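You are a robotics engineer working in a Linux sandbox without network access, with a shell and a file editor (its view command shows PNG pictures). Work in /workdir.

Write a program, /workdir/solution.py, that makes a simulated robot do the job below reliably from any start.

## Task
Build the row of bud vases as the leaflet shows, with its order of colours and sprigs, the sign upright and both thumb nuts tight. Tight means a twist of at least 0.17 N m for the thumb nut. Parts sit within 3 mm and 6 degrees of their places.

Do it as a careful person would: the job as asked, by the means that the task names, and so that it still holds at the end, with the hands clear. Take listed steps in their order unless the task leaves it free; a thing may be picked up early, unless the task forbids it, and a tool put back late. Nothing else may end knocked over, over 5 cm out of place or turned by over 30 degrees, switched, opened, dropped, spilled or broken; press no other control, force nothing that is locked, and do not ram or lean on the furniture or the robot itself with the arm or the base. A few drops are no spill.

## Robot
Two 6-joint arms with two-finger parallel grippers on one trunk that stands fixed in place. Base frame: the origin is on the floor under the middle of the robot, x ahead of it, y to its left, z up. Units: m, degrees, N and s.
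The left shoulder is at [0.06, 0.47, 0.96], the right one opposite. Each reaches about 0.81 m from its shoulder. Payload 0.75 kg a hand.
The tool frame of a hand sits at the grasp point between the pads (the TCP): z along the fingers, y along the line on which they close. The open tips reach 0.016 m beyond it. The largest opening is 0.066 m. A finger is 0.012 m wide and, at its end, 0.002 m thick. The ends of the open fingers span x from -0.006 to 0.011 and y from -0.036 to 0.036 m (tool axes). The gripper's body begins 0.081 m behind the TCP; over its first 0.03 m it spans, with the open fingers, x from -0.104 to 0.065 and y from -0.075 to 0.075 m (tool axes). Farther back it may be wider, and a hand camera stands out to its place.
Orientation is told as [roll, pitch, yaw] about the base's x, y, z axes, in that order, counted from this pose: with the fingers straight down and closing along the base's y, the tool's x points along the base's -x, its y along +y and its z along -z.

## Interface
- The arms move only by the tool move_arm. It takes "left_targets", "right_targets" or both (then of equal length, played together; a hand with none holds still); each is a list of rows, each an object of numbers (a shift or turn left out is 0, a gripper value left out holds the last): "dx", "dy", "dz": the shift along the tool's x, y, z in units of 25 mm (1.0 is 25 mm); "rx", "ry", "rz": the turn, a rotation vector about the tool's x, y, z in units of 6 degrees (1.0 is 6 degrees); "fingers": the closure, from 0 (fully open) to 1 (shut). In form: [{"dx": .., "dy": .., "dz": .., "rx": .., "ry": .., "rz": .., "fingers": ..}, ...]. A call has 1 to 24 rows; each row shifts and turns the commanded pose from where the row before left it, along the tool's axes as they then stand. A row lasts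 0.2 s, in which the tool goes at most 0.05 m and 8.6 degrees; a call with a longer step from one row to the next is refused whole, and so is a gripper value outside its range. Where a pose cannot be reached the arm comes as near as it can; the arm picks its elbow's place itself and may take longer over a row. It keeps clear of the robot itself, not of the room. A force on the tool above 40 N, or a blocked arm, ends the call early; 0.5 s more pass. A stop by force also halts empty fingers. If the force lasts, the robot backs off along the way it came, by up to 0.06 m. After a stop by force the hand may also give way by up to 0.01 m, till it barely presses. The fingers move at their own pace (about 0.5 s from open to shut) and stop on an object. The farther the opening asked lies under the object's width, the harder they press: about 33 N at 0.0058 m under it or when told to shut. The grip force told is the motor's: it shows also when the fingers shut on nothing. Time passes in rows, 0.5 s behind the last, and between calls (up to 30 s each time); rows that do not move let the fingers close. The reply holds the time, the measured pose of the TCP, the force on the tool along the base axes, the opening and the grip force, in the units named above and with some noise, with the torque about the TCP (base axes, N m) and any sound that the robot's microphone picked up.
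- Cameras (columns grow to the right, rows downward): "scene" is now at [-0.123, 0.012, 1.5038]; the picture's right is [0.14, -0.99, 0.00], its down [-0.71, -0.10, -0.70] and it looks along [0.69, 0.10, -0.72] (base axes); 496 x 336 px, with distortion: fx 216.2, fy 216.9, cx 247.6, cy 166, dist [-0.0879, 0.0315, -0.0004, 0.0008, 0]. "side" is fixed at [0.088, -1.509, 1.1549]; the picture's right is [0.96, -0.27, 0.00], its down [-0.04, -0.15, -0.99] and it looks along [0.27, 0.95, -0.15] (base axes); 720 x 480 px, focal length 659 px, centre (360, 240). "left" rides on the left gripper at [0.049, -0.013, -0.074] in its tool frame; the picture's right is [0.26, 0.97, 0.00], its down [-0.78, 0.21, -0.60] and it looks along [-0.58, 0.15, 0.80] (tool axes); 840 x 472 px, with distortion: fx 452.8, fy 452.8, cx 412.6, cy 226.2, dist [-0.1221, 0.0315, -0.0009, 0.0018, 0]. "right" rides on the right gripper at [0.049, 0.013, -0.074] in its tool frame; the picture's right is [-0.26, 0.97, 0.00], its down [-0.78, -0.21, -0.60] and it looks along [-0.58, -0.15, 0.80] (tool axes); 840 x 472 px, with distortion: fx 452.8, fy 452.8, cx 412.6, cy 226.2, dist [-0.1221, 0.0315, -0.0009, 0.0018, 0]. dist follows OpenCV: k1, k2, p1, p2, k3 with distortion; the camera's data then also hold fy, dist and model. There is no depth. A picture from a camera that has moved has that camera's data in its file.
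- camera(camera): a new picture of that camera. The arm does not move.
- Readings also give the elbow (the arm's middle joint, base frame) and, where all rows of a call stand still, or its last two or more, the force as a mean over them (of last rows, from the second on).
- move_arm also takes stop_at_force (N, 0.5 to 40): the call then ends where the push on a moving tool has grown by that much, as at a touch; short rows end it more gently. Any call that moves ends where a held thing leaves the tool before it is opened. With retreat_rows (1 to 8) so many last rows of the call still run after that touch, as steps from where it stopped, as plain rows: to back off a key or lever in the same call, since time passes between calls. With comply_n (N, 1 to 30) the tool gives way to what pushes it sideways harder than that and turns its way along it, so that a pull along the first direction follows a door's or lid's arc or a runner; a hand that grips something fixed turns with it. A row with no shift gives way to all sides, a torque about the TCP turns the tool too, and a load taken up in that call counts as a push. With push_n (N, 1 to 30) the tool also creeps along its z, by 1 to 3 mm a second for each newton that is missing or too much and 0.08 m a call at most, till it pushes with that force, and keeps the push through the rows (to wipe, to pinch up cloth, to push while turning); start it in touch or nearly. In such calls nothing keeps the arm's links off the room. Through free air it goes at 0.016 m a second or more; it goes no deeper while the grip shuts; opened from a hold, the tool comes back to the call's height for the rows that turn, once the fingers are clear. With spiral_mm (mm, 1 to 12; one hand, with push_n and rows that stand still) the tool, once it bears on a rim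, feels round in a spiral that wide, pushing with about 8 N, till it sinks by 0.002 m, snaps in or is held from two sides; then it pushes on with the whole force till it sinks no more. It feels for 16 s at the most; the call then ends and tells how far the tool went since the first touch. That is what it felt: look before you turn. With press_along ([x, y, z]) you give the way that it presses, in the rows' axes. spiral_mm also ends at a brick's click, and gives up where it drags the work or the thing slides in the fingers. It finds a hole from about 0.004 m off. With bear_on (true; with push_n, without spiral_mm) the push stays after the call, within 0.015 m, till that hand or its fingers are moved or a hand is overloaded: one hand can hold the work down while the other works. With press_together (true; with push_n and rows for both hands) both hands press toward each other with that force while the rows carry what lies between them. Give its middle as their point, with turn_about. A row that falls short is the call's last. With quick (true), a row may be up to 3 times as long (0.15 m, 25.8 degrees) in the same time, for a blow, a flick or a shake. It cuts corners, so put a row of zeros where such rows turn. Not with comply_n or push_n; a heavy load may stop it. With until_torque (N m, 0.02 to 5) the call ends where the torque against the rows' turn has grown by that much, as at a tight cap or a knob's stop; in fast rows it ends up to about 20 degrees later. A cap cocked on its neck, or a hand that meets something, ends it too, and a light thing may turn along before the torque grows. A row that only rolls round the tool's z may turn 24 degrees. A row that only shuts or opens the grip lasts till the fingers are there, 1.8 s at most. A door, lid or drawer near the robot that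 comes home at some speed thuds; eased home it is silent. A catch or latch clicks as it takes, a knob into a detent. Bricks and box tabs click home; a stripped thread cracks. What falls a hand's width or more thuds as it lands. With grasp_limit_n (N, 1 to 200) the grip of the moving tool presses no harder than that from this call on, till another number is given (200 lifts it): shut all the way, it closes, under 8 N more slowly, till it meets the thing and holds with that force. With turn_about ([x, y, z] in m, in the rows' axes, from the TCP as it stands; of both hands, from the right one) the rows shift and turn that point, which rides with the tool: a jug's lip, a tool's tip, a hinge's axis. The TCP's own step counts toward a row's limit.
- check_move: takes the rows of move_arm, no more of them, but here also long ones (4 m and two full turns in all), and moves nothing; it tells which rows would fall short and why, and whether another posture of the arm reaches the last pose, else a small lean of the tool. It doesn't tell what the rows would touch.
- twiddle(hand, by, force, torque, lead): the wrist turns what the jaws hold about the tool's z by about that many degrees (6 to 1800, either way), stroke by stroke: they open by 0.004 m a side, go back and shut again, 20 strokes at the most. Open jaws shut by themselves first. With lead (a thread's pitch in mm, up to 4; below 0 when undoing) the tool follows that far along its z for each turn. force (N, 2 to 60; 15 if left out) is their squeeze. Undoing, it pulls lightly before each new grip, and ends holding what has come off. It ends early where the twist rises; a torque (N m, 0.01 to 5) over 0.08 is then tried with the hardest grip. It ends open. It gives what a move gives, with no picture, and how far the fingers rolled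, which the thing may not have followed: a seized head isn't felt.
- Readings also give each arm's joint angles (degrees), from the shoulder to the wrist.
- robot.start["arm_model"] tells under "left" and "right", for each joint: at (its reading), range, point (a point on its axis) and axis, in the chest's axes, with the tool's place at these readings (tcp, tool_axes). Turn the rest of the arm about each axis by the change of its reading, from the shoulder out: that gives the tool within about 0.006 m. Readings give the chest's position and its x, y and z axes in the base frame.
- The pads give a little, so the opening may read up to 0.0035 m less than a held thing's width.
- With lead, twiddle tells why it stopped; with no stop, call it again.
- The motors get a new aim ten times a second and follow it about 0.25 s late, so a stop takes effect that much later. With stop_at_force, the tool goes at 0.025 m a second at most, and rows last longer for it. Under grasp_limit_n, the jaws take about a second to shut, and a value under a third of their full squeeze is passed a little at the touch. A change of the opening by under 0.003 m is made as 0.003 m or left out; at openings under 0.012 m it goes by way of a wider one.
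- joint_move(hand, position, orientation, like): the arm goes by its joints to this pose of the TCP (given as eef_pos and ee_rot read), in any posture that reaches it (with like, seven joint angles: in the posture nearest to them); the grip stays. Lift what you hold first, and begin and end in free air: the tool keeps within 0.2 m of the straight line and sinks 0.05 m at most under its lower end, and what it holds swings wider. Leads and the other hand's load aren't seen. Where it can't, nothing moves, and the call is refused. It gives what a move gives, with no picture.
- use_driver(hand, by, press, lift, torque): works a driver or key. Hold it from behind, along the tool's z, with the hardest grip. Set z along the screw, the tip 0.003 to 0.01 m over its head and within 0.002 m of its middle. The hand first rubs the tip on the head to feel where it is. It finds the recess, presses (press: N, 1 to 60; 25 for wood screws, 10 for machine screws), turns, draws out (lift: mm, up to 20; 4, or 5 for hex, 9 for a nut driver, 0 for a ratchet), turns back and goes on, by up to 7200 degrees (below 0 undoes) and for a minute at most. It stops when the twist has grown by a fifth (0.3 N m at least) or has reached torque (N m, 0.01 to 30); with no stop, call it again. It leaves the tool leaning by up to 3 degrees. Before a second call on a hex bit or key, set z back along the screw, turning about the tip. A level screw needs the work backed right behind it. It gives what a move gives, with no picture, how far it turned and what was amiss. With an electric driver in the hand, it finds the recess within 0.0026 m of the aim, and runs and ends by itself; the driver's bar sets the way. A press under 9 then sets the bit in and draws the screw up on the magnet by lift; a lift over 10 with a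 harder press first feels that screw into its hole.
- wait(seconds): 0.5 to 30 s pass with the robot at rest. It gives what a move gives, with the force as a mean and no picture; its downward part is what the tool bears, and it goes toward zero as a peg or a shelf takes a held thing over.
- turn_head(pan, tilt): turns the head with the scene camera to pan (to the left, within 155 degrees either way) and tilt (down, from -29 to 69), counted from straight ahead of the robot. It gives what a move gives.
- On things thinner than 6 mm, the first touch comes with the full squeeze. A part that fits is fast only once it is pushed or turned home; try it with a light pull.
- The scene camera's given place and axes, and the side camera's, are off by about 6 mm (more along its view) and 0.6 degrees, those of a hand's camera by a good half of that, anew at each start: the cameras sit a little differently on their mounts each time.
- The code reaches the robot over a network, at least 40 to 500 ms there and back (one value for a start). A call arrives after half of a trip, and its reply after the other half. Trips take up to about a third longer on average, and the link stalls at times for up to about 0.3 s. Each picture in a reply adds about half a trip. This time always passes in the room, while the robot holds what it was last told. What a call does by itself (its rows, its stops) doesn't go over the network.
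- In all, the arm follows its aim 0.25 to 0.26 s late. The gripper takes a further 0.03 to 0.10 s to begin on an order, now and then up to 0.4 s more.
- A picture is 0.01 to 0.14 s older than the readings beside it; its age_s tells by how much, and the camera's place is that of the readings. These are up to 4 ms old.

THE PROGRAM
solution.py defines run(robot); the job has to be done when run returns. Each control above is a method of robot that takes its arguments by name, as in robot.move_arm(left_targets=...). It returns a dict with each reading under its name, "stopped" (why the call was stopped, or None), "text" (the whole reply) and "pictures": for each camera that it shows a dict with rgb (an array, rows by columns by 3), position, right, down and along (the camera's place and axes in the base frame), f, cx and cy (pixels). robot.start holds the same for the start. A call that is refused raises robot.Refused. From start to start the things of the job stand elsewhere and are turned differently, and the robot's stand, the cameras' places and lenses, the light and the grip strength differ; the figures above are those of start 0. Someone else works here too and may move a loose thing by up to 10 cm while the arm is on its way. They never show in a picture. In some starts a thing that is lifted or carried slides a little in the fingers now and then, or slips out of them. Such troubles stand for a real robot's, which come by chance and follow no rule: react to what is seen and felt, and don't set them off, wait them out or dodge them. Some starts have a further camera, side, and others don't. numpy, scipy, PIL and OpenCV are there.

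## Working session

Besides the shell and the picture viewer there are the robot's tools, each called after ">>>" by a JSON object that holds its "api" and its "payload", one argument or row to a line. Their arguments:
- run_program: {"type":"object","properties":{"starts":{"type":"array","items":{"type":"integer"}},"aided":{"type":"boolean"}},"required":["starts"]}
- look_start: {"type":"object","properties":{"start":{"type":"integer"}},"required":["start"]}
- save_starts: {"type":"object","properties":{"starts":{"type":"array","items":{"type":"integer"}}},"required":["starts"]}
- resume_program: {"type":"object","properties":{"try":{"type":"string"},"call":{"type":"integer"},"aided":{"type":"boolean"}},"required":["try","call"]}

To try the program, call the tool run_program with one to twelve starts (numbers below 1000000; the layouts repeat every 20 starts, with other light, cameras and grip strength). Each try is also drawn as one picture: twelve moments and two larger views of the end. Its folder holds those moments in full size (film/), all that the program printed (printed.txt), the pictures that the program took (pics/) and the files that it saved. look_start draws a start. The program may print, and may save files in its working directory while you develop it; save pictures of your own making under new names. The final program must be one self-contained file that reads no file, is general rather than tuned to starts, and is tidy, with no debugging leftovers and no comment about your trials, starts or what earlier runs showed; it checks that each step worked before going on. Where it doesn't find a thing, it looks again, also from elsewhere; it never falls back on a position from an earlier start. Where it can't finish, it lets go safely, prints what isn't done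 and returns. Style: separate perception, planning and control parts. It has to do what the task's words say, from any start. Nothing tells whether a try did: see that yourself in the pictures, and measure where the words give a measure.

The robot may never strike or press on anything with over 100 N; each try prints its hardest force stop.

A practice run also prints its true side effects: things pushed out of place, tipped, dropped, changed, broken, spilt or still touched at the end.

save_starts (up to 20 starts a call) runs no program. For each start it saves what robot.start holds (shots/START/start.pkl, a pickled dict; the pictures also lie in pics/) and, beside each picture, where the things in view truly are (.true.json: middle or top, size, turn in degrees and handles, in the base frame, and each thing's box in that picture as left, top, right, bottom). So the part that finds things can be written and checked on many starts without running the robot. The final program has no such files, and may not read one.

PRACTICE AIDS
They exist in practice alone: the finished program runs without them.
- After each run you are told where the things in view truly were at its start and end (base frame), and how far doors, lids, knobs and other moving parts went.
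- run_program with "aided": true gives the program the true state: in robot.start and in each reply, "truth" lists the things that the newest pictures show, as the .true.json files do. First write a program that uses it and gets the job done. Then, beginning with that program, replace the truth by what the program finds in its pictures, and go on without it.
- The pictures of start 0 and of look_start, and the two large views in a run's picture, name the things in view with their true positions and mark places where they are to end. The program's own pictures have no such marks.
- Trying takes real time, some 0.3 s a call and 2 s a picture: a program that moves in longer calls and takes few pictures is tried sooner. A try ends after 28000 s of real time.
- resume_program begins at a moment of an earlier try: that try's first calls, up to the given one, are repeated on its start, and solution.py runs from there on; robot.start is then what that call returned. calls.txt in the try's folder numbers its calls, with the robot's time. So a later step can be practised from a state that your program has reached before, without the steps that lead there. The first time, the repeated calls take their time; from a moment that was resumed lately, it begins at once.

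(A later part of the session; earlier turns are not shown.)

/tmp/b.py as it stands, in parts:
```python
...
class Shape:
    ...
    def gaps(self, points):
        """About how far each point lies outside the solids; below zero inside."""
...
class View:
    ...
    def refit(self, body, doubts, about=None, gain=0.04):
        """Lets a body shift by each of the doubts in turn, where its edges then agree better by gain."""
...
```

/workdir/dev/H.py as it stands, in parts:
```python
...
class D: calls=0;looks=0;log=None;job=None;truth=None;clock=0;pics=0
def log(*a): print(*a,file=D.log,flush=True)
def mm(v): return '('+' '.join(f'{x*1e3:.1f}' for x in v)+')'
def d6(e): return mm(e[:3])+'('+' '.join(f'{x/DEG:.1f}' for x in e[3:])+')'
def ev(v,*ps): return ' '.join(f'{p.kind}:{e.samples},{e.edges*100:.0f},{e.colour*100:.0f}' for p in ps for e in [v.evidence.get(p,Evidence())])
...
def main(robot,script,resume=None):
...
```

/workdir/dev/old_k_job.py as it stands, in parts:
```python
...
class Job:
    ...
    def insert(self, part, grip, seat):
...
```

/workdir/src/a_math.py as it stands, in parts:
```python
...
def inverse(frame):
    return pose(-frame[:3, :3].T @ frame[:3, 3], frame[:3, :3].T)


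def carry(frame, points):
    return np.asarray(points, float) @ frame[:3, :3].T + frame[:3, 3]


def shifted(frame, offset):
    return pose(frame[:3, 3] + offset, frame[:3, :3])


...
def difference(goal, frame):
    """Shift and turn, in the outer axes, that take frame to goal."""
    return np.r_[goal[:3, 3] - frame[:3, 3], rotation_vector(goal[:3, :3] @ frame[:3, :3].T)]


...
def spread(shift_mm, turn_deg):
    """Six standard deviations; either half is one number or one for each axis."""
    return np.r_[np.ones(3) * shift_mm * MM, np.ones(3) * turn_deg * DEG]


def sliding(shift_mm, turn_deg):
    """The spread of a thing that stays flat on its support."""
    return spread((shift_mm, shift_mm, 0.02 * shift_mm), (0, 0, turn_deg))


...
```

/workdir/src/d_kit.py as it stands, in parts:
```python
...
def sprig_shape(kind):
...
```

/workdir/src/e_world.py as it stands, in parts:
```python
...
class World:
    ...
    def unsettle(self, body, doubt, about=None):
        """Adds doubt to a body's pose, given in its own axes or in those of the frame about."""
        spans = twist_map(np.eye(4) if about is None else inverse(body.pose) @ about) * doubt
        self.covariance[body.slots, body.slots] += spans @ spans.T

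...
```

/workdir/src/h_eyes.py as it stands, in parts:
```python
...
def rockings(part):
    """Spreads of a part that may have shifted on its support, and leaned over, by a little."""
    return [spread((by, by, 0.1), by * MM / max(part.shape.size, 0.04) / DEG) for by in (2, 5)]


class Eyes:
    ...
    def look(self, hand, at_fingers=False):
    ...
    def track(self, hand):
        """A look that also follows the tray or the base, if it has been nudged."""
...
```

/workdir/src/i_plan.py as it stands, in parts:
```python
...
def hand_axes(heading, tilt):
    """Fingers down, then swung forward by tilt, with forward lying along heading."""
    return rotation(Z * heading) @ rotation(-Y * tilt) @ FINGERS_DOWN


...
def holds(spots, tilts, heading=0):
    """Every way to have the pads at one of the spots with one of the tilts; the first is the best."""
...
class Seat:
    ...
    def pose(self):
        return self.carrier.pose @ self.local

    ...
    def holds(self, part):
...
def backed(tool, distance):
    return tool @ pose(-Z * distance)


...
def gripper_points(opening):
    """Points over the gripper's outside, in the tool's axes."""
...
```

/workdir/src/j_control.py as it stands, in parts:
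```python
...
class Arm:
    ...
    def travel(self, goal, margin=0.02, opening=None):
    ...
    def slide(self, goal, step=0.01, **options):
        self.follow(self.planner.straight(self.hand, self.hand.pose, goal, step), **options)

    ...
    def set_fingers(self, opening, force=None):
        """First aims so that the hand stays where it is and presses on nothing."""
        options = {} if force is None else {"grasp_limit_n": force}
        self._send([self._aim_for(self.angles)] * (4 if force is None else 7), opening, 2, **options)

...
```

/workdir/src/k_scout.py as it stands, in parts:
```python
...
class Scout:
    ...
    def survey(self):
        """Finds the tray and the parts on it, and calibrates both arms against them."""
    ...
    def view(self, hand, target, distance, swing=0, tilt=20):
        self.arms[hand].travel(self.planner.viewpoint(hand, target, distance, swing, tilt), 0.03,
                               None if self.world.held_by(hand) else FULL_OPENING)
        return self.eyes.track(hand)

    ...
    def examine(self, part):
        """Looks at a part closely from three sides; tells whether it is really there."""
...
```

```bash
cd /workdir; cat src/m_nuts.py src/n_job.py; cat dev/H.py dev/full.py dev/droprun.py dev/build.py dev/R.py dev/S.py
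```

```text
# =====================================================================================
# Skills: running a thumb nut down its stud
# =====================================================================================

class NutTurner:
    SWING = 165 * DEG  # of the wrist, to either side
    OPENING = HANDLING["nut"].openings[0] * MM
    SEATED = 2.8 * MM  # the most that the camera may see between a seated nut and the rail
    # In N m, all above the 0.17 that count as tight. The fingers may slip before the first ones.
    TWISTS = (0.26, 0.26, 0.24, 0.24, 0.22, 0.22, 0.2, 0.2, 0.18, 0.18)

    def __init__(self, handler, nut, home):
        self.handler, self.scout, self.world = handler, handler.scout, handler.world
        self.nut, self.post, self.home = nut, home.carrier, home
        self.stud = Seat(self.post, shifted(home.local, Z * NUT_TRAVEL * MM), 1.5, 2, binds=True)
        self.arm, self.drags = None, []

    def start(self):
        """Sets the nut on the stud and gives it the first few turns."""
        if self.nut.parent is self.post:
            self._approach()
        else:
            self.handler.bring(self.nut, self.stud)
            self.arm = self.handler.arm
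            self.handler.wiggle(self.nut, 0, 1.3 * MM, 2)
            log("   on stud", mm(self.stud.misses(self.nut)))
            self._run_down()
            self.handler.let_go(self.nut)
        for _ in range(3):
            self._stroke(-self.SWING, self._run_down)
        if self._withdraw() > NUT_TRAVEL * MM - MM:
            raise Setback("the nut has not taken the thread")

    def tighten(self):
        self._approach()
        twist = 0
        if any(self._stroke(-self.SWING, self._run_down) and self._gap() < self.SEATED for _ in range(9)):
            twist = next((twist for twist, start in zip(self.TWISTS, itertools.cycle((-10, -25, 5)))
                          if self._stroke(start * DEG, partial(self._twist_to, twist))), 0)
        gap = self._withdraw()
        if not twist or gap > self.SEATED:
            raise Setback(f"the nut is not tight, and is seen {gap / MM:.1f} mm above the rail")
        print(f"a nut is tight: it took {twist} N m")

    def _approach(self):
        hand = self.scout.nearest_hand(self.nut.position)
        self.arm, outward = self.scout.arms[hand], self.nut.position - hand.shoulder
        heading = np.arctan2(outward[1], outward[0])
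        self.arm.travel(backed(self._tool(heading), APPROACH), opening=self.OPENING)
        self.scout.require(self._look(), self.nut)
        self.arm.slide(self._tool(heading))

    def _withdraw(self):
        """Leaves the nut, and tells how far it is from its home."""
        hand = self.arm.hand
        self.arm.roll(-hand.readings[5], 23.5 * DEG)
        self._look()
        self.arm.slide(backed(hand.pose, APPROACH))
        self.scout.require(self.scout.eyes.look(hand), self.nut)
        log("   gap", mm(self.home.misses(self.nut)))
        return self._gap()

    def _gap(self):
        return self.home.misses(self.nut)[0]

    def _tool(self, heading):
        foot = self.nut.middle - self.nut.shape.middle
        return level_pose(*foot, heading) @ HANDLING["nut"].holds[0].tool

    def _look(self):
        world = self.world
        world.unsettle(self.nut, spread((0.1, 0.1, 1), 0))
        world.unsettle(self.post, spread((0.3, 0.3, 0), 0.3))
        world.unsettle(world.rail, sliding(1, 0.3))
        world.unsettle(world.base, sliding(0.5, 0.1))
        return self.scout.eyes.track(self.arm.hand)

    def _stroke(self, start, turn):
        """Takes a new grip with the wrist at start, makes a turn, and tells what that found."""
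        arm, hand, handling = self.arm, self.arm.hand, HANDLING["nut"]
        arm.roll(start - hand.readings[5], 23.5 * DEG)
        self.scout.require(self._look())
        arm.settle(self._tool(yaw_of(hand.pose) + np.pi), 0.8 * MM)
        arm.set_fingers(0, handling.force)
        log("   stroke", mm(self.home.misses(self.nut)), mm(carry(inverse(hand.pose), self.nut.position)), hand.opening, "rail", d6(difference(self.world.rail.local, np.eye(4))))
        try:
            if abs(hand.opening / MM - handling.width + 1) > 3.5:
                raise Setback("the fingers did not close on the nut")
            return turn()
        finally:
            arm.set_fingers(self.OPENING)

    def _run_down(self):
        """Turns slowly to the end of the wrist's swing; tells whether the nut came to its seat."""
        while (rest := self.SWING - self.arm.hand.readings[5]) > 10 * DEG:
            if self.arm.roll(min(rest, 112 * DEG), 4.8 * DEG, 0.1) or self.arm.twist > 0.3:
                return True
            self.drags.append(self.arm.twist)
        return False

    def _twist_to(self, twist):
        """A short turn, as slipping fingers walk off the nut; tells whether the twist was reached."""
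        reached = self.arm.roll(13 * DEG, 2 * DEG, twist)
        self.arm.roll(5 * DEG, 3 * DEG)
        # The wrist's friction is what it read while the nut ran free, and grows with the load.
        least = (self.arm.twist - np.median([*self.drags, 0.2]) - 0.03) / 1.25
        log("      twists", twist, reached, round(self.arm.twist, 2), round(least, 2), self.arm.hand.opening)
        return least > twist or (reached and self.arm.twist > twist)
# =====================================================================================
# The job
# =====================================================================================

class Job:
    ATTEMPTS = 9

    def __init__(self, robot):
        self.world = world = World()
        link, planner = Link(robot, world), Planner(world)
        arms = {hand: Arm(link, planner, hand) for hand in world.hands.values()}
        self.scout = Scout(link, world, planner, arms)
        self.handler = Handler(self.scout)
        self.seats = seats_by_leaflet(world)
        self.steps = list(self._steps())

    def run(self):
        try:
            while self.steps and self._carry_out(*self.steps[0]):
                del self.steps[0]
                checkpoint(f"s{len(self.steps)}")
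        finally:
            self._stand_clear()
            print("NOT DONE: " + "; ".join(text for text, _ in self.steps) if self.steps else "done")

    def _steps(self):
        """The leaflet's steps in their order, each with a text and an action."""
        world = self.world

        def placing(*parts):
            for k, part in enumerate(parts):
                yield f"place the {part.name}", partial(self._place, parts[:k + 1])

        left, right = (NutTurner(self.handler, nut, self.seats[nut]) for nut in world.nuts)
        yield "find the kit", self.scout.survey
        yield from placing(*world.posts, *world.vases, world.sign, world.rail)
        yield "start the left nut", left.start
        yield "start the right nut", right.start
        yield "tighten the right nut", right.tighten
        yield "tighten the left nut", left.tighten
        yield from placing(*world.sprigs)
        yield "check the whole", self._inspect

    def _carry_out(self, text, action):
        for attempt in range(self.ATTEMPTS):
            try:
                if attempt:
                    self.handler.recover()
                if self.world.tray.located:
                    self.scout.find_lost()
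                action()
                return True
            except Setback as setback:
                print(f"{text}: {setback}")
                log("SETBACK", text, setback, D.calls)
                checkpoint(f"x{D.calls}")
        return False

    def _place(self, parts):
        """Places those of the parts that are not, or no longer, in their seats."""
        for part in parts:
            self.handler.place(part, self.seats[part])

    def _inspect(self):
        for y in (90, -90):
            target = self.world.base.at(0, y, 80)[:3, 3]
            self.scout.require(self.scout.view(self.scout.nearest_hand(target), target, 0.3, 0, 15))
        log("final", *[f"{part.kind}{mm(seat.misses(part))}" for part, seat in self.seats.items()])
        astray = [part for part, seat in self.seats.items() if not seat.holds(part)]
        self._place([part for part in astray if part.kind in ("sign", "sprig")])
        if astray:
            raise Setback("out of place: " + ", ".join(part.name for part in astray))

    def _stand_clear(self):
        parking = [partial(self.scout.park, hand) for hand in self.scout.arms]
        for action in (self.handler.recover, self.handler.put_back, *parking):
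            try:
                action()
            except Setback as setback:
                print(f"standing clear: {setback}")


def run(robot):
    Job(robot).run()
"""dev harness: logging robot, overlays, checkpoints"""
import S
from S import *
import traceback,gzip
class D: calls=0;looks=0;log=None;job=None;truth=None;clock=0;pics=0
def log(*a): print(*a,file=D.log,flush=True)
def mm(v): return '('+' '.join(f'{x*1e3:.1f}' for x in v)+')'
def d6(e): return mm(e[:3])+'('+' '.join(f'{x/DEG:.1f}' for x in e[3:])+')'
def ev(v,*ps): return ' '.join(f'{p.kind}:{e.samples},{e.edges*100:.0f},{e.colour*100:.0f}' for p in ps for e in [v.evidence.get(p,Evidence())])
S.ev=ev;S.D=D;S.log=log;S.mm=mm;S.d6=d6
class Spy:
    def __init__(s,r): s.r=r;s.start=r.start;s.Refused=r.Refused
    def __reduce__(s): return (int,())
    def __getattr__(s,n):
        def f(**k):
            try: o=getattr(s.r,n)(**k)
            except s.r.Refused as e: D.calls+=1;log('REFUSED',n,e);raise
            D.calls+=1;D.clock=o.get('clock',D.clock)
            if o.get('truth'): D.truth=o['truth']
            if n=='camera': D.data=o['pictures'][k['camera']]
            extra={a:b for a,b in o.items() if not a.startswith(('left','right','chest','head')) and a not in('text','pictures','truth','clock','taken','stopped')}
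            if o.get('stopped') or extra or n=='twiddle': log(f'#{D.calls}',n,o.get('stopped'),{a:b for a,b in extra.items() if not a.startswith('stopped')})
            print(D.calls,n,o['text'].replace('\n',' | '),file=D.text,flush=True)
            return o
        return f
def save_view(v,before):
    D.looks+=1;im=overlay(v,2 if v.camera.name=='scene' else 1);cv2.imwrite(f'v{D.looks:03d}.jpg',im)
    ev=' '.join(f"{b.name.replace(' vase','').replace(' ','')[:5]}:{e.samples},{e.edges*100:.0f},{e.colour*100:.0f}" for b,e in v.evidence.items() if (e.samples>=25 and not e.confirms and b.kind!='rack'))
    log(f'  v{D.looks} #{D.calls} {v.camera.name[0]}',ev)
def hook():
    look=Eyes.look;ft=Eyes.find_tray;pic=Link.picture
    def picture(s,c):
        p=pic(s,c);d=dict(D.data);d['rgb']=cv2.imencode('.jpg',d['rgb'],[cv2.IMWRITE_JPEG_QUALITY,98,cv2.IMWRITE_JPEG_SAMPLING_FACTOR,cv2.IMWRITE_JPEG_SAMPLING_FACTOR_444])[1]
        with gzip.open(f'w{D.looks+1:03d}.gz','wb',1) as f: pickle.dump((s.world,c,d),f)
        return p
    def l(s,*a,**k): v=look(s,*a,**k);save_view(v,None);return v
    def t(s,*a,**k): v=ft(s,*a,**k);save_view(v,None);return v
    fo=Arm.follow
    def follow(s,path,*a,**k):
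        q0=s.angles;tr=s.lead.weights.copy();a0=s.aim;se=np.zeros(6);last=q0
        for p in path: mv=np.abs(p-last)>.04*DEG;se=np.where(mv,np.sign(p-last),se);last=np.where(mv,p,last)
        held=s.hand.world.held_by(s.hand)
        try: return fo(s,path,*a,**k)
        finally:
            cmd=lambda a:Chain.solve(shifted(a,-s.hand.shoulder))+s.hand.misreading(s.hand.loads)
            pickle.dump(dict(side=s.side,call=D.calls,q0=q0,path=np.array(path),q=s.angles,c0=cmd(a0),c=cmd(s.aim),senses=se,held=held and held.kind,trim=tr,push=k.get('push'),loads=s.hand.loads),D.moves);D.moves.flush()
    Arm.follow=follow;D.moves=open('moves.pkl','wb')
    Eyes.look=l;Eyes.find_tray=t;Link.picture=picture
def checkpoint(name):
    pickle.dump((D.job,D.calls,D.looks),open(f'ck_{name}.pkl','wb'));log(f'== {name} call {D.calls} t {D.clock}')
S.checkpoint=checkpoint
class Grip: pass
S.Grip=Grip
def refresh(w):
    if not hasattr(w,'platform'): w.platform=Body(w,'platform',platform_shape(),local=np.eye(4))
    if not hasattr(w,'clutter'): w.clutter=Body(w,'clutter',clutter_shape(),w.tray,np.eye(4))
    new={b.name:b.shape for b in World().bodies if b.kind!='finger'}
    for b in w.bodies:
        if b.name in new: b.shape=new[b.name]
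    for h in w.hands.values():
        for s,f in h.fingers.items(): f.shape=finger_shape(s)
def main(robot,script,resume=None):
    D.log=open('log.txt','w');D.text=open('text.txt','w');hook();spy=Spy(robot)
    try:
        if resume:
            s=os.getcwd().split('start')[-1].split('_')[0]
            D.job,D.calls,D.looks=pickle.load(open(glob.glob(f'/workdir/runs/{resume[0]}_start{s}/ck_{resume[1]}.pkl')[0],'rb'));D.job.scout.link.robot=spy;refresh(D.job.world)
        else: D.job=Job(spy)
        script(D.job)
    except Exception: log(traceback.format_exc());print('EXC')
    log('end call',D.calls,'t',D.clock)
def drops(plan):
    """practice: lets go of parts in mid-carry. plan: {part: [share or None, ...]} for its successive carries"""
    fo=Arm.follow
    def follow(s,path,*a,**k):
        part=s.hand.world.held_by(s.hand)
        if plan.get(part) and length(s.hand.tool_at(path[-1])[:2,3]-s.hand.position[:2])>.06:
            share=plan[part].pop(0)
            if share is not None:
                fo(s,path[:max(1,int(len(path)*share))]);log('DROP',part.name,mm(part.position));f=HANDLING[part.kind]
                s.set_fingers((f.width+(40 if part.kind=='sprig' else 8))*MM);s.set_fingers(f.shut*MM);raise Setback('dropped for practice')
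        return fo(s,path,*a,**k)
    Arm.follow=follow
def go_on(j,last=0):
    """runs the steps, skipping those that fail"""
    while len(j.steps)>last:
        if not j._carry_out(*j.steps[0]):
            log('FAILED',j.steps[0][0]);return False
        del j.steps[0];checkpoint(f's{len(j.steps)}')
    return True
import sys; sys.path.insert(0,'/workdir/dev')
from H import *
def run(robot): main(robot,lambda j:j.run())
import sys; sys.path.insert(0,'/workdir/dev')
from H import *
def script(j):
    w=j.world;rng=np.random.default_rng(int(os.getcwd().split('start')[-1]))
    chance=dict(post=.4,vase=.5,nut=.7,sprig=.4,rail=.25)
    drops({p:[rng.uniform(.15,.6)] for p in w.parts if rng.random()<chance.get(p.kind,0)})
    skipped=set();place=Handler.place;current=[None]
    def pl(s,part,seat):
        if part not in skipped and seat.carrier not in skipped: current[0]=part;place(s,part,seat)
    Handler.place=pl;Job.ATTEMPTS=6
    while j.steps:
        if not j._carry_out(*j.steps[0]):
            log('FAILED',j.steps[0][0]);print('FAILED')
            gone=[p for p in {current[0],*w.lost()} if p]
            if not gone or any(p.kind not in('vase','sprig') for p in gone) or 'place' not in j.steps[0][0]: break
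            j._stand_clear()
            for p in gone:
                skipped.add(p)
                if p in w.parts: w.parts.remove(p)
        del j.steps[0];checkpoint(f's{len(j.steps)}')
        if len(j.steps)==1 and skipped: break
def run(robot):
    S.print=lambda *a:None
    main(robot,script)
"""concatenates src into one file without the dev lines"""
import glob,re,sys
t='\n\n\n'.join(open(f).read().strip('\n') for f in sorted(glob.glob('/workdir/src/*.py')))+'\n'
t=re.sub(r'^ *(log|checkpoint)\(.*\n','',t,flags=re.M)
compile(t,'s','exec');open(sys.argv[1] if len(sys.argv)>1 else '/workdir/solution.py','w').write(t);print(t.count('\n'),'lines')
from H import *
from plot import grid
D.log=sys.stdout
def rl(run,s,k):
    w,c,d=pickle.load(gzip.open(f'/workdir/runs/{run}_start{s}/w{k:03d}.gz'));d['rgb']=cv2.imdecode(d['rgb'],1)
    v=View(w,w.scene_camera if c=='scene' else w.hands[c].camera,Picture(d));return w,v,w.hands.get(c)
def ck(run,s,name): return pickle.load(open(f'/workdir/runs/{run}_start{s}/ck_{name}.pkl','rb'))[0]
def moves(run,s):
    f=open(f'/workdir/runs/{run}_start{s}/moves.pkl','rb');M=[]
    while 1:
        try: M.append(pickle.load(f))
        except EOFError: return M
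def seen(run,s,k):
    w,v,h=rl(run,s,k);v.mask(h.fingers.values());v.mask(w.other(h).solids,3*MM);v.fit_all();return w,v,h
"""loads the src parts into this namespace, with drawing helpers"""
import glob,pickle,sys,os,time,json
for f in sorted(glob.glob('/workdir/src/*.py')): exec(compile(open(f).read(),f,'exec'))
np.set_printoptions(suppress=True,linewidth=220,precision=2)
def overlay(view,sc=1,flip=True,bodies=None):
    im=((view.picture.rgb[...,::-1]/255.)**.75*255).astype(np.uint8)
    e=cv2.morphologyEx(view.picture.free,cv2.MORPH_GRADIENT,np.ones((2,2)));im[e>0]=(160,100,0)
    im=cv2.resize(im,None,fx=sc,fy=sc,interpolation=cv2.INTER_CUBIC if sc>1 else cv2.INTER_AREA)
    B=bodies or view.world.things();s=view._sample(B,5/sc)
    for u,o in zip(s.pixels,s.owners):
        ev=view.evidence.get(B[o],Evidence())
        cv2.circle(im,tuple(np.rint(((u+.5)*sc-.5)*8).astype(int)),7,(0,255,0) if ev.confirms else (0,0,255),-1,cv2.LINE_AA,3)
    return np.ascontiguousarray(im[::-1,::-1]) if flip and view.camera.name!='scene' else im
def evtext(view): return ' '.join(f"{b.name.replace(' vase','').replace(' ','')[:6]}:{e.samples},{e.edges*100:.0f},{e.colour*100:.0f}" for b,e in view.evidence.items() if e.samples)
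```

```bash
cd /workdir; cat dev/sub.py dev/zoom.py dev/seg.sh dev/mv.sh dev/dr.py; grep -n "money plant sprig [lr]" runs/031_start136/log.txt runs/030_start127/log.txt; bash dev/seg.sh 031 136 1030 1048
```

```text
def sub(f,a,b):
    f='/workdir/'+(f if '.' in f else f'src/{f}.py');s=open(f).read();assert s.count(a)==1,(f,s.count(a),a);open(f,'w').write(s.replace(a,b))
"""zoom.py run expr size scale start:k,k,.. ... : crops round a part (pose as after the view)"""
from R import *
run,expr,sz,sc=sys.argv[1],sys.argv[2],int(sys.argv[3]),float(sys.argv[4]);rows=[]
for a in sys.argv[5:]:
    s,ks=a.split(':');row=[]
    for k in map(int,ks.split(',')):
        w,v,h=rl(run,s,k);n=eval(expr);n.located=True;v.evidence={n:Evidence(50,1,1)}
        c=np.clip(v.pixels(n.middle[None])[0],0,(839,471));im=overlay(v,sc,False,[n]);x,y=(c*sc).astype(int);r=sz//2
        im=np.pad(im,((r,r),(r,r),(0,0)))[y:y+sz,x:x+sz][::-1,::-1].copy();cv2.putText(im,f'{s}:{k}',(3,14),0,.5,(255,0,255),1);row.append(im)
    rows.append(np.hstack(row))
W=max(r.shape[1] for r in rows);cv2.imwrite('m.png',np.vstack([np.pad(r,((0,0),(0,W-r.shape[1]),(0,0))) for r in rows]))
#!/bin/bash
# seg.sh run start firstcall lastcall : log between calls without plain view lines
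awk -v a=$3 -v b=$4 'match($0,/#[0-9]+/){c=substr($0,RSTART+1,RLENGTH-1)+0} c>=a&&c<=b' /workdir/runs/$1_start$2/log.txt | awk '/^  v[0-9]+/{v=$1;next} /^==/{next} {print v,$0;v=""}' | sed -E 's/ +/ /g; s/the commanded pose.*//' | cut -c1-${5:-135}
#!/bin/bash
# mv.sh run start scale cols k...
r=$1;s=$2;sc=$3;c=$4;shift 4
python3 /workdir/dev/mont.py /workdir/dev/m.png $c $sc 0 $(for k in "$@"; do printf "/workdir/runs/${r}_start${s}/v%03d.jpg " $k; done)
import sys,glob,re
for f in sorted(glob.glob(f'/workdir/runs/{sys.argv[1]}_start*/log.txt')):
    out=[f.split('start')[1][:-8]+':'];last=None
    for l in open(f):
        l=l.strip();t=None
        if l.startswith('DROP'): t='\n  '+re.sub(r'\.\d','',l[5:])
        elif l.startswith('SETBACK'):
            t=re.sub(r'^SETBACK (place|start|tighten|check) the (\w+ )*?(vase|post|sprig|nut|rail|sign|whole) ','',l);n=t.split()[-1]
            t=re.sub(r'stopped in row \d+ \(\w+ hand\): ','',t.rsplit(' ',1)[0]);t=re.sub(r'\b(the|money|plant|sprig|there|is|to|be) ?','',t)[:42]
            if t==last: out.append('"');continue
            last=t;out.append(f'[{t} {n}]');continue
        elif l.startswith('FAILED'): t='FAILED'
        elif l.startswith('Traceback'): t='EXC'
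        if t: out.append(t);last=None
    print(' '.join(out))
runs/031_start136/log.txt:418:money plant sprig right tilt 60 (0.0 0.0 108.0) (641.8 -353.7 747.8) 
runs/031_start136/log.txt:436:money plant sprig right tilt 125 (0.0 0.0 115.0) (557.8 -168.8 752.3) via table
runs/031_start136/log.txt:459:money plant sprig right tilt 68 (0.0 0.0 108.0) (341.4 -66.1 742.4) 
runs/031_start136/log.txt:490:money plant sprig right tilt 45 (0.0 0.0 108.0) (641.0 -293.6 748.0) 
runs/031_start136/log.txt:549:money plant sprig right tilt 45 (0.0 0.0 108.0) (640.7 -233.7 748.2) 
runs/031_start136/log.txt:581:money plant sprig right tilt 45 (0.0 0.0 114.0) (660.1 -226.3 748.2) 
runs/030_start127/log.txt:325:money plant sprig right tilt 68 (0.0 0.0 108.0) (652.4 -348.9 747.1) 
runs/030_start127/log.txt:352:money plant sprig right tilt 45 (0.0 0.0 114.0) (650.9 -289.4 747.1) 
runs/030_start127/log.txt:366:money plant sprig right tilt 45 (0.0 0.0 108.0) (666.5 -282.6 747.1) 
runs/030_start127/log.txt:394:money plant sprig right tilt 45 (0.0 0.0 114.0) (664.5 -221.5 746.9) 
v255 TRACK base (-80.3 1.1 0.1)(0.0 0.0 0.0) 0.37865067682401393
v256 #1044 move_arm stopped in row 3 (right hand): the force on the tool passed its limit at 103 N (the readings are from after the sto
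 SETBACK place the money plant sprig stopped in row 3 (right hand): the force on the tool passed its limit at 103 N (the readings are f
 #1045 move_arm None {'stops so far': '1, the hardest at 103 N'}
 #1046 move_arm None {'stops so far': '1, the hardest at 103 N'}
 #1047 joint_move None {'stops so far': '1, the hardest at 103 N'}
 #1048 move_arm None {'stops so far': '1, the hardest at 103 N'}
```

```bash
cd /workdir/dev; grep -E "^10(39|4[0-6]) " ../runs/031_start136/text.txt | sed -E 's/left_[^|]*\|//g' | cut -c1-620; python3 zoom.py 031 'w.sprigs[2]' 600 1.3 136:255,256
```

```text
1039 move_arm clock: 2777.6 |         right_eef_pos: [0.6431, -0.2386, 0.866] | right_ee_rot: [6.0, -41.2, 69.6] | right_force: [-13.8, -3.0, 0.2] | right_wrist_torque: [-0.11, -0.14, 0.0] | right_grip_width: 0.0156 | right_grasp_force: 0.0 | right_joint angles: [10.3, 53.3, 0.0, 51.5, 42.9, 64.7, -77.0] | right_elbow: [0.332, -0.4209, 1.0921] | right joints allow a turn about the tool's z of: [250.0, -90.0] | chest position: [-0.0001, -0.0, 0.9599] | chest axes: [[1.0, 0.0, 0.0], [0.0, 1.0, 0.0], [0.0, 0.0, 1.0]] | head pan, tilt: [-0.1, 47.9]
1040 move_arm clock: 2778.8 |         right_eef_pos: [0.642, -0.239, 0.8601] | right_ee_rot: [6.5, -41.0, 68.5] | right_force: [3.3, -0.2, 2.5] | right_wrist_torque: [-0.1, 0.15, 0.05] | right_grip_width: 0.0156 | right_grasp_force: 0.1 | right_joint angles: [10.3, 53.2, 0.0, 52.6, 43.2, 63.8, -76.9] | right_elbow: [0.3321, -0.4202, 1.0919] | right joints allow a turn about the tool's z of: [250.0, -90.0] | chest position: [-0.0001, -0.0, 0.9599] | chest axes: [[1.0, 0.0, 0.0], [0.0, 1.0, 0.0], [0.0, 0.0, 1.0]] | head pan, tilt: [-0.1, 47.9]
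1041 move_arm clock: 2779.9 |         right_eef_pos: [0.6425, -0.2384, 0.8611] | right_ee_rot: [6.7, -41.0, 68.8] | right_force: [-15.0, -2.9, 2.1] | right_wrist_torque: [0.14, 0.0, -0.08] | right_grip_width: 0.0156 | right_grasp_force: 0.0 | right_joint angles: [10.3, 53.7, 0.0, 51.5, 43.0, 64.6, -76.6] | right_elbow: [0.332, -0.42, 1.0899] | right joints allow a turn about the tool's z of: [250.0, -90.0] | chest position: [-0.0001, -0.0, 0.9599] | chest axes: [[1.0, 0.0, 0.0], [0.0, 1.0, 0.0], [0.0, 0.0, 1.0]] | head pan, tilt: [-0.1, 47.9]
1042 move_arm clock: 2781.2 |         right_eef_pos: [0.6429, -0.2387, 0.8609] | right_ee_rot: [6.5, -40.9, 68.9] | right_force: [19.6, 3.0, -3.3] | right_wrist_torque: [0.1, 0.09, 0.11] | right_grip_width: 0.0156 | right_grasp_force: 0.1 | right_joint angles: [10.4, 53.6, 0.0, 51.6, 42.9, 64.4, -76.7] | right_elbow: [0.332, -0.42, 1.0899] | right joints allow a turn about the tool's z of: [250.0, -90.0] | chest position: [-0.0001, -0.0, 0.9599] | chest axes: [[1.0, 0.0, 0.0], [0.0, 1.0, 0.0], [0.0, 0.0, 1.0]] | head pan, tilt: [-0.1, 47.9]
1043 move_arm clock: 2782.4 |         right_eef_pos: [0.6426, -0.2389, 0.8621] | right_ee_rot: [6.4, -41.0, 68.9] | right_force: [19.5, 2.0, -2.9] | right_wrist_torque: [0.09, 0.03, 0.12] | right_grip_width: 0.0156 | right_grasp_force: 0.1 | right_joint angles: [10.4, 53.4, 0.0, 51.8, 42.9, 64.3, -76.7] | right_elbow: [0.332, -0.4202, 1.0909] | right joints allow a turn about the tool's z of: [250.0, -90.0] | chest position: [-0.0001, -0.0, 0.9599] | chest axes: [[1.0, 0.0, 0.0], [0.0, 1.0, 0.0], [0.0, 0.0, 1.0]] | head pan, tilt: [-0.1, 47.9]
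1044 move_arm clock: 2784.2 |          right_eef_pos: [0.6394, -0.2456, 0.856] | right_ee_rot: [6.4, -39.9, 69.8] | right_force: [7.5, 0.6, -1.1] | right_mean force: [2.09, -0.05, -1.52] | right_wrist_torque: [0.1, -0.04, -0.1] | right_grip_width: 0.0065 | right_grasp_force: 0.1 | right_joint angles: [9.9, 53.5, 0.0, 52.4, 42.0, 64.9, -77.6] | right_elbow: [0.332, -0.4219, 1.091] | right joints allow a turn about the tool's z of: [250.0, -90.0] | chest position: [-0.0001, -0.0, 0.9599] | chest axes: [[1.0, 0.0, 0.0], [0.0, 1.0, 0.0], [0.0, 0.0, 1.0]] | head pan, tilt: [-0.1, 47.9] | stops so far: 1, the hardest a
1045 move_arm clock: 2786.0 |          right_eef_pos: [0.6399, -0.2468, 0.8557] | right_ee_rot: [6.3, -39.7, 69.8] | right_force: [3.3, -0.4, -1.6] | right_mean force: [4.88, 0.36, -0.84] | right_wrist_torque: [0.09, -0.1, 0.06] | right_grip_width: 0.0122 | right_grasp_force: 0.0 | right_joint angles: [9.8, 53.5, 0.0, 52.4, 41.8, 64.9, -77.6] | right_elbow: [0.332, -0.4231, 1.091] | right joints allow a turn about the tool's z of: [250.0, -90.0] | chest position: [-0.0001, -0.0, 0.9599] | chest axes: [[1.0, 0.0, 0.0], [0.0, 1.0, 0.0], [0.0, 0.0, 1.0]] | head pan, tilt: [-0.1, 47.9] | stops so far: 1, the hardest 
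1046 move_arm clock: 2788.0 |         right_eef_pos: [0.6297, -0.2703, 0.8902] | right_ee_rot: [6.5, -39.2, 70.6] | right_force: [17.1, 4.1, -3.3] | right_wrist_torque: [0.05, -0.1, -0.1] | right_grip_width: 0.0122 | right_grasp_force: 0.2 | right_joint angles: [7.7, 48.2, 0.0, 55.7, 40.9, 68.7, -78.2] | right_elbow: [0.3209, -0.4349, 1.1162] | right joints allow a turn about the tool's z of: [250.0, -90.0] | chest position: [-0.0001, -0.0, 0.9599] | chest axes: [[1.0, 0.0, 0.0], [0.0, 1.0, 0.0], [0.0, 0.0, 1.0]] | head pan, tilt: [-0.1, 47.9] | stops so far: 1, the hardest at 103 N
```

View /workdir/dev/m.png

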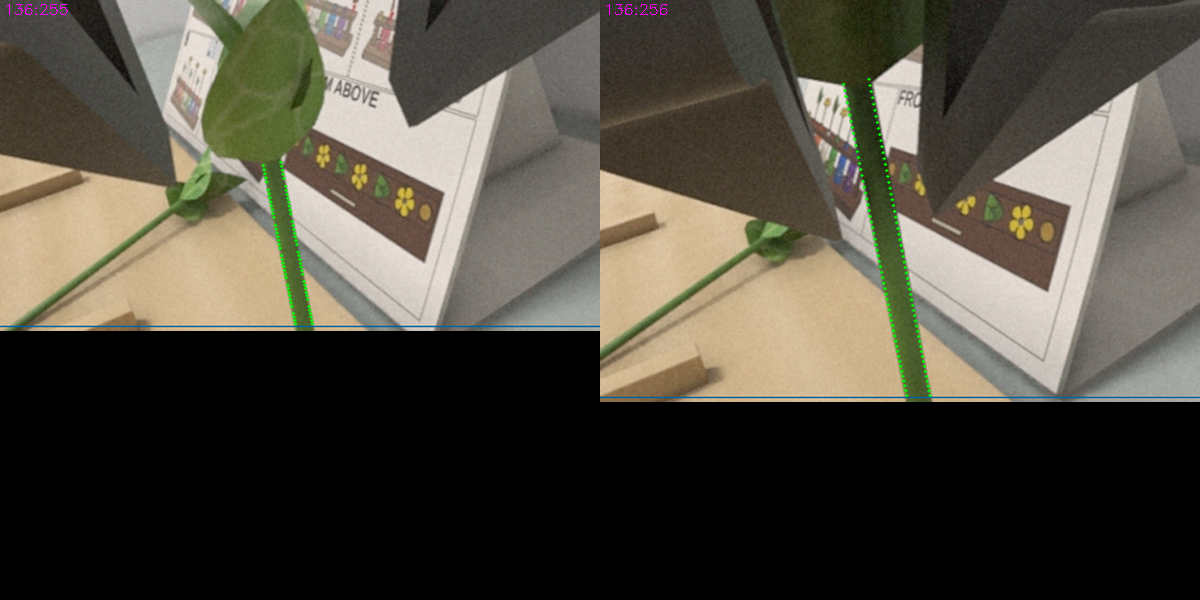

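```bash
cd /workdir/dev; cat ../runs/0{24,25,30,31}_start*/log.txt | grep -A4 -E "^(money plant|flower) sprig (left|right) tilt" | awk '/sprig (left|right) tilt/{match($0,/tilt [0-9]+ \([^)]*\)/);k=substr($1,1,3)" "substr($0,RSTART,RLENGTH);f=1} /hold/&&f{f=0;n[k]++;o[k]=o[k]" "$2*1e4} END{for(k in n)print k,n[k],substr(o[k],1,130)}' | sort; cat u7.py; cat > w1.py <<'E'
from R import *
sh=sprig_shape('money plant');sh.drums=sh.drums[1:]
P=gripper_points(0.003)
for z in (96,100,104,108,114):
    print(z,[ (t,round(1e3*sh.gaps(carry(holds([(0,0,z)],(t,))[0].tool,P)).min(),1)) for t in (45,52,56,60,68,76)])
E
python3 w1.py | sed 's/np.float64//g'
```

```text
flo tilt 45 (0.0 -0.0 108.0) 3  35 34 33
flo tilt 45 (0.0 0.0 108.0) 15  39 33 34 34 28 36 23 36 25 33 27 36 35 33 34
flo tilt 45 (576.9 -299.8 747.0) 1  32
flo tilt 45 (577.9 -239.9 746.8) 1  32
flo tilt 45 (584.3 -237.3 748.4) 1  32
flo tilt 52 (0.0 -0.0 108.0) 1  35
flo tilt 52 (0.0 0.0 108.0) 4  36 32 36 33
flo tilt 52 (584.4 -296.7 748.2) 1  28
flo tilt 60 (0.0 0.0 108.0) 6  36 34 35 33 34 34
flo tilt 68 (-0.0 0.0 108.0) 4  35 37 35 30
flo tilt 68 (0.0 0.0 108.0) 2  36 23
flo tilt 68 (584.0 -356.4 748.2) 1  28
flo tilt 76 (0.0 0.0 108.0) 1  34
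flo tilt 76 (575.9 -359.9 747.1) 1  32
mon tilt 125 (0.0 0.0 115.0) 1  61
mon tilt 45 (0.0 0.0 108.0) 4  33 34 35 35
mon tilt 45 (0.0 0.0 114.0) 14  33 34 35 36 32 34 24 32 20 35 33 34 34 34
mon tilt 45 (636.3 -292.5 747.3) 1  28
mon tilt 45 (646.4 -240.3 747.0) 1  36
mon tilt 45 (653.5 -236.2 748.2) 1  32
mon tilt 45 (653.7 -295.5 747.9) 1  32
mon tilt 60 (0.0 0.0 108.0) 3  34 33 34
mon tilt 60 (637.6 -352.5 747.4) 1  34
mon tilt 68 (0.0 0.0 108.0) 6  27 32 35 32 35 19
mon tilt 68 (646.2 -359.8 746.4) 1  28
from R import *
def txt(m,goal): return m and f"{m.hand.side[0]} tilt {np.sign(-m.tool[2,0]+1e-6)*(180-tilt_of(m.tool)/DEG):.0f} {mm(carry(m.tool,PAD))} c{m.cost:.1f}"+('' if m.seat is goal else f' via {mm(m.seat.local[:3,3])}{tilt_of(m.seat.local)/DEG:.0f}')
def chain(w,p,part,goal):
    out=[];st=w.state()
    for _ in range(6):
        t=time.time();m=p.next_move(part,p.origin(part),goal);out.append(f'{txt(m,goal)} [{time.time()-t:.1f}s]')
        if not m or m.seat is goal: break
        w.put(part,m.seat.carrier,m.seat.local@m.turn,spread(.1,.1))
    w.restore(st);return ' -> '.join(out)
if __name__=='__main__':
  for run,s in (('022',4),('024',17)):
    j=ck(run,s,'s20');w=j.world;refresh(w);p=Planner(w);seats=seats_by_leaflet(w)
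    w.put(w.rail,w.racks['rail rack'],pose((0,0,.014)),spread(.1,.1))
    for part in (*w.posts,*w.vases,w.sign,w.rail,*w.nuts,*w.sprigs):
        print(part.name,round(p.rise(part)*1e3),chain(w,p,part,seats[part]))
        w.put(part,seats[part].carrier,seats[part].local,spread(.1,.1))
96 [(45, (0.9)), (52, (4.3)), (56, (5.9)), (60, (6.6)), (68, (8.3)), (76, (10.4))]
100 [(45, (0.6)), (52, (1.3)), (56, (2.0)), (60, (3.4)), (68, (6.2)), (76, (8.7))]
104 [(45, (-1.7)), (52, (0.6)), (56, (2.0)), (60, (3.4)), (68, (4.8)), (76, (6.2))]
108 [(45, (-1.7)), (52, (-0.9)), (56, (-0.6)), (60, (-0.2)), (68, (1.1)), (76, (3.0))]
114 [(45, (-4.2)), (52, (-2.8)), (56, (-1.9)), (60, (-1.0)), (68, (-0.6)), (76, (-0.1))]
```

```bash
cd /workdir/dev; grep -E "^64[2-4] " ../runs/030_start127/text.txt | sed -E 's/left_[^|]*\|//g' | cut -c1-260; cat > kick.py <<'E'
import sys; sys.path.insert(0,'/workdir/dev')
from H import *
def script(j):
    w=j.world;sc=j.scout;sc.survey();rng=np.random.default_rng(1)
    h=w.hands['right'];arm=sc.use(h);eyes=sc.eyes
    def tool(p,z,t): 
        a=hand_axes(69*DEG,t*DEG);return pose(p.at(0,0,z)[:3,3],a)@pose(-PAD)
    def see(p):
        w.unsettle(p,spread(0,(1.2,1.2,0)),p.at(0,0,20));return eyes.track(h)
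    def come(p,z,t):
        arm.travel(backed(tool(p,z,t),APPROACH),opening=.04);v=see(p)
        if v.evidence[p].edges<.6: v.refit(p,rockings(p),pose(p.position),.15)
        arm.set_fingers(.014);arm.slide(backed(tool(p,z,t),.015));arm.slide(tool(p,z,t));eyes.look(h)
    def relocate(p):
        arm.set_fingers(.03);arm.slide(backed(h.pose,.06));t0=w.tray.pose
        w.unsettle(w.tray,sliding(12,2))
        for k in range(2): sc.view(h,w.tray.at(0,-300,25)[:3,3],.34,20*k,0)
        w.unsettle(p,spread(0,(2,2,0)),p.at(0,0,20));sc.examine(p);log('TRAY',d6(difference(w.tray.pose,t0)))
    for n,p in enumerate(w.sprigs[:3]):
        for z,t in ((114,45),(108,45)) if n else ((114,45),):
            come(p,z,t)
            for k in range(12):
                off=rng.normal(size=3)*(1.2,1.2,1.2)*MM;stop=''
                try:
                    arm.slide(tool(p,z,t)@pose(off));rel=carry(inverse(h.pose@pose(PAD)),p.at(0,0,z)[:3,3]);p0=h.position
                    arm.set_fingers(.0018,8);o=h.opening;sq=arm.squeeze;d=h.position-p0;arm.set_fingers(.014)
                except Setback as e: stop=str(e);o=h.opening;sq=0;d=h.position-p0
                v=see(p);bad=bool(stop) or not v.evidence[p].confirms
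                log('CLOSE',n,z,t,mm(rel),o,sq,mm(d),ev(v,p),'BAD' if bad else '',stop[:90],D.calls)
                if bad: relocate(p);come(p,z,t)
            arm.slide(backed(h.pose,APPROACH))
        if n<2:
            come(p,104,60);arm.set_fingers(.0018,8);arm.slide(shifted(h.pose,Z*.07));arm.slide(shifted(h.pose,(-.02,-.2,0)));arm.set_fingers(.06)
            p.located=False;p.parent=None;w.parts.remove(p)
    for z in range(120,180,6):
        arm.travel(backed(tool(p,z,76),.03),.002,opening=.06) if z==120 else None
        arm.slide(tool(p,z,76));arm.slide(tool(p,z,76))
        try: arm.set_fingers(.0018,8)
        except Setback as e: log(e)
        log('WIDTH',z,h.opening,arm.squeeze);arm.set_fingers(.06)
def run(robot):
    S.print=lambda *a:None
    main(robot,script)
E
cp kick.py ../solution.py
```

```text
642 camera taken
643 move_arm clock: 1645.0 |         right_eef_pos: [0.658, -0.298, 0.8756] | right_ee_rot: [5.0, -44.2, 62.9] | right_force: [-11.5, -1.9, 2.9] | right_wrist_torque: [-0.06, 0.17, 0.03] | right_grip_width: 0.0156 | right_grasp_force: 0.0 | right_joint angles:
644 move_arm clock: 1648.0 |          right_eef_pos: [0.6584, -0.3023, 0.8708] | right_ee_rot: [5.1, -43.9, 62.4] | right_force: [7.1, 0.2, -4.0] | right_mean force: [3.28, -0.42, -2.52] | right_wrist_torque: [-0.03, -0.03, 0.22] | right_grip_width: 0.0023 | r
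```

>>> {"api": "run_program", "payload": {
  "starts": [127,136]
}}

```text
start 127: the program ran to its end; ended at 295 s after 127 calls; force stops 0; side effects: none; picture: runs/032_start127/film.png
truly, at the start (base frame, m): vase stand base middle [0.457, 0.022, 0.761], turned -90.0 degrees; square post middle [0.492, -0.243, 0.799], turned -90.0 degrees; square post middle [0.492, -0.323, 0.799], turned -90.0 degrees; red bud vase middle [0.582, 0.277, 0.796], turned -90.0 degrees; money plant sprig middle [0.656, -0.235, 0.835], turned -90.0 degrees; orange bud vase middle [0.497, 0.277, 0.796], turned -40.0 degrees; yellow silk flower middle [0.58, -0.231, 0.824], turned -90.0 degrees; white bud vase middle [0.582, 0.342, 0.796], turned 10.0 degrees; money plant sprig middle [0.656, -0.295, 0.835], turned -90.0 degrees; green bud vase middle [0.497, 0.407, 0.796], turned 60.0 degrees; yellow silk flower middle [0.58, -0.291, 0.824], turned -90.0 degrees; blue bud vase middle [0.582, 0.407, 0.796], turned 110.0 degrees; money plant sprig middle [0.656, -0.355, 0.835], turned -90.0 degrees; purple bud vase middle [0.497, 0.342, 0.796], turned 160.0 degrees; yellow silk flower middle [0.58, -0.351, 0.824], turned -90.0 degrees; neck rail middle [0.587, 0.022, 0.768], turned -90.0 degrees
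truly, at the end (base frame, m): vase stand base middle [0.469, 0.062, 0.761], turned -86.0 degrees; square post middle [0.527, -0.206, 0.799], turned -86.0 degrees; square post middle [0.532, -0.286, 0.799], turned -86.0 degrees; red bud vase middle [0.582, 0.306, 0.796], turned -81.0 degrees; money plant sprig middle [0.695, -0.183, 0.835], turned -17.0 degrees; orange bud vase middle [0.537, 0.358, 0.769], turned -38.0 degrees; yellow silk flower middle [0.618, -0.186, 0.824], turned -114.0 degrees; white bud vase middle [0.584, 0.363, 0.796], turned -4.0 degrees; money plant sprig middle [0.699, -0.242, 0.835], turned -37.0 degrees; green bud vase middle [0.491, 0.435, 0.796], turned 63.0 degrees; yellow silk flower middle [0.617, -0.247, 0.824], turned -24.0 degrees; blue bud vase middle [0.574, 0.528, 0.761], turned -36.0 degrees; money plant sprig middle [0.71, -0.31, 0.835], turned -46.0 degrees; purple bud vase middle [0.496, 0.371, 0.796], turned 155.0 degrees; yellow silk flower middle [0.623, -0.312, 0.824], turned -113.0 degrees; neck rail middle [0.595, 0.056, 0.768], turned -89.0 degrees
EXC

start 136: the program ran to its end; ended at 245 s after 109 calls; force stops 1, the hardest at 40 N; side effects: vr leaf2 is still touched; picture: runs/032_start136/film.png
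truly, at the start (base frame, m): vase stand base middle [0.449, 0.017, 0.761], turned -91.0 degrees; square post middle [0.481, -0.248, 0.799], turned -91.0 degrees; square post middle [0.479, -0.328, 0.799], turned -91.0 degrees; red bud vase middle [0.578, 0.27, 0.796], turned -91.0 degrees; money plant sprig middle [0.644, -0.243, 0.835], turned -91.0 degrees; orange bud vase middle [0.493, 0.272, 0.796], turned -41.0 degrees; yellow silk flower middle [0.568, -0.237, 0.824], turned -91.0 degrees; white bud vase middle [0.579, 0.335, 0.796], turned 9.0 degrees; money plant sprig middle [0.643, -0.303, 0.835], turned -91.0 degrees; green bud vase middle [0.495, 0.401, 0.796], turned 59.0 degrees; yellow silk flower middle [0.568, -0.297, 0.824], turned -91.0 degrees; blue bud vase middle [0.579, 0.4, 0.796], turned 109.0 degrees; money plant sprig middle [0.643, -0.363, 0.835], turned -91.0 degrees; purple bud vase middle [0.494, 0.336, 0.796], turned 159.0 degrees; yellow silk flower middle [0.567, -0.357, 0.824], turned -91.0 degrees; neck rail middle [0.579, 0.015, 0.768], turned -91.0 degrees
truly, at the end (base frame, m): vase stand base middle [0.458, 0.02, 0.761], turned -89.0 degrees; square post middle [0.496, -0.244, 0.799], turned -89.0 degrees; square post middle [0.499, -0.324, 0.799], turned -89.0 degrees; red bud vase middle [0.58, 0.276, 0.796], turned -89.0 degrees; money plant sprig middle [0.661, -0.239, 0.835], turned -90.0 degrees; orange bud vase middle [0.495, 0.275, 0.796], turned -39.0 degrees; yellow silk flower middle [0.589, -0.23, 0.824], turned -89.0 degrees; white bud vase middle [0.58, 0.341, 0.796], turned 11.0 degrees; money plant sprig middle [0.662, -0.299, 0.835], turned -87.0 degrees; green bud vase middle [0.494, 0.405, 0.796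], turned 60.0 degrees; yellow silk flower middle [0.59, -0.29, 0.824], turned -90.0 degrees; blue bud vase middle [0.579, 0.406, 0.796], turned 111.0 degrees; money plant sprig middle [0.658, -0.346, 0.835], turned 154.0 degrees; purple bud vase middle [0.495, 0.34, 0.796], turned 161.0 degrees; yellow silk flower middle [0.591, -0.35, 0.824], turned -96.0 degrees; neck rail middle [0.586, 0.021, 0.768], turned -90.0 degrees
EXC
```

```bash
cd /workdir; for s in 127 136; do grep -E "CLOSE|TRAY|WIDTH|Setback|Error" runs/032_start$s/log.txt | cut -c1-170; echo; done
```

```text
CLOSE 0 114 45 (-0.0 -2.2 -1.9) 0.0035 6.4 (0.5 -0.1 0.3) sprig:101,84,44   48
CLOSE 0 114 45 (1.2 -0.8 -0.2) 0.0035 6.1 (-0.3 -0.6 -0.3) sprig:84,87,45   52
CLOSE 0 114 45 (1.4 -1.4 -1.3) 0.0035 6.8 (-0.3 -0.3 -0.1) sprig:87,85,47   56
CLOSE 0 114 45 (1.0 1.8 0.0) 0.0035 6.7 (0.9 -0.2 -0.1) sprig:95,84,46   60
CLOSE 0 114 45 (2.1 -1.3 0.1) 0.002 0.0 (0.6 -3.8 -0.1) sprig:99,86,50   64
CLOSE 0 114 45 (-1.4 0.4 0.7) 0.002 0.1 (0.1 0.1 0.2) sprig:103,86,50   68
CLOSE 0 114 45 (0.8 1.6 0.5) 0.002 0.0 (0.6 0.3 0.0) sprig:97,84,48   72
CLOSE 0 114 45 (0.1 -1.9 -1.3) 0.002 0.1 (0.7 -0.2 0.1) sprig:101,86,46   76
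CLOSE 0 114 45 (3.4 0.8 -0.6) 0.0035 6.4 (-0.6 0.1 0.2) sprig:93,88,51   80
CLOSE 0 114 45 (1.1 -0.9 -1.4) 0.002 0.0 (0.7 -0.2 0.4) sprig:98,88,52   84
CLOSE 0 114 45 (-4.0 1.3 0.2) 0.002 0.1 (-0.2 -0.0 0.1) sprig:110,89,57   88
CLOSE 0 114 45 (-3.0 -0.5 -0.7) 0.002 0.1 (0.0 -0.1 0.1) sprig:109,88,56   92
CLOSE 1 114 45 (5.1 11.5 11.5) 0.0059 7.7 (4.4 -1.7 14.1) sprig:37,87,88   114
CLOSE 1 114 45 (5.7 9.1 11.3) 0.0031 6.9 (1.8 -1.1 12.7) sprig:49,78,86   118
CLOSE 1 114 45 (4.9 10.0 10.6) 0.002 0.9 (3.4 -0.9 12.1) sprig:0,0,50 BAD  122
    raise Setback(f"the {self.side} hand did not get where it was sent")
S.Setback: the right hand did not get where it was sent

CLOSE 0 114 45 (0.7 -2.2 0.7) 0.0034 8.3 (0.4 -1.6 -0.3) sprig:99,85,45   48
CLOSE 0 114 45 (0.7 -0.9 0.3) 0.0034 8.8 (-0.6 -1.1 -0.2) sprig:99,85,45   52
CLOSE 0 114 45 (0.9 -1.0 0.0) 0.0034 8.3 (0.3 -0.4 -0.3) sprig:98,86,45   56
CLOSE 0 114 45 (1.3 0.1 -0.1) 0.0027 16.2 (-0.5 -0.4 -0.0) sprig:97,85,46   60
CLOSE 0 114 45 (0.5 -0.8 -0.6) 0.0034 8.2 (0.3 -0.3 -0.0) sprig:101,85,48   64
CLOSE 0 114 45 (0.1 -0.2 -0.3) 0.0027 15.2 (0.5 -0.3 0.5) sprig:101,85,51   68
CLOSE 0 114 45 (0.1 -0.3 -0.4) 0.0034 6.6 (0.5 -0.2 0.3) sprig:100,87,50   72
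CLOSE 0 114 45 (0.5 -1.2 -1.3) 0.003 12.7 (0.1 0.2 0.3) sprig:103,86,51   76
CLOSE 0 114 45 (2.5 0.6 -0.5) 0.0034 8.5 (0.6 -0.1 0.6) sprig:97,84,55   80
CLOSE 0 114 45 (0.7 -0.5 -0.1) 0.0019 0.1 (0.6 -0.9 0.5) sprig:103,86,52   84
CLOSE 0 114 45 (-3.3 2.1 0.0) 0.0019 0.2 (0.4 -0.3 0.4) sprig:111,87,52   88
CLOSE 0 114 45 (-2.7 -0.2 -0.7) 0.0019 0.0 (0.2 0.1 0.3) sprig:111,87,52   92
    raise Setback(stopped.split(";")[0])
S.Setback: stopped in row 5 (right hand): the force on the tool passed its limit at 40 N (the readings are from after the stop)
```

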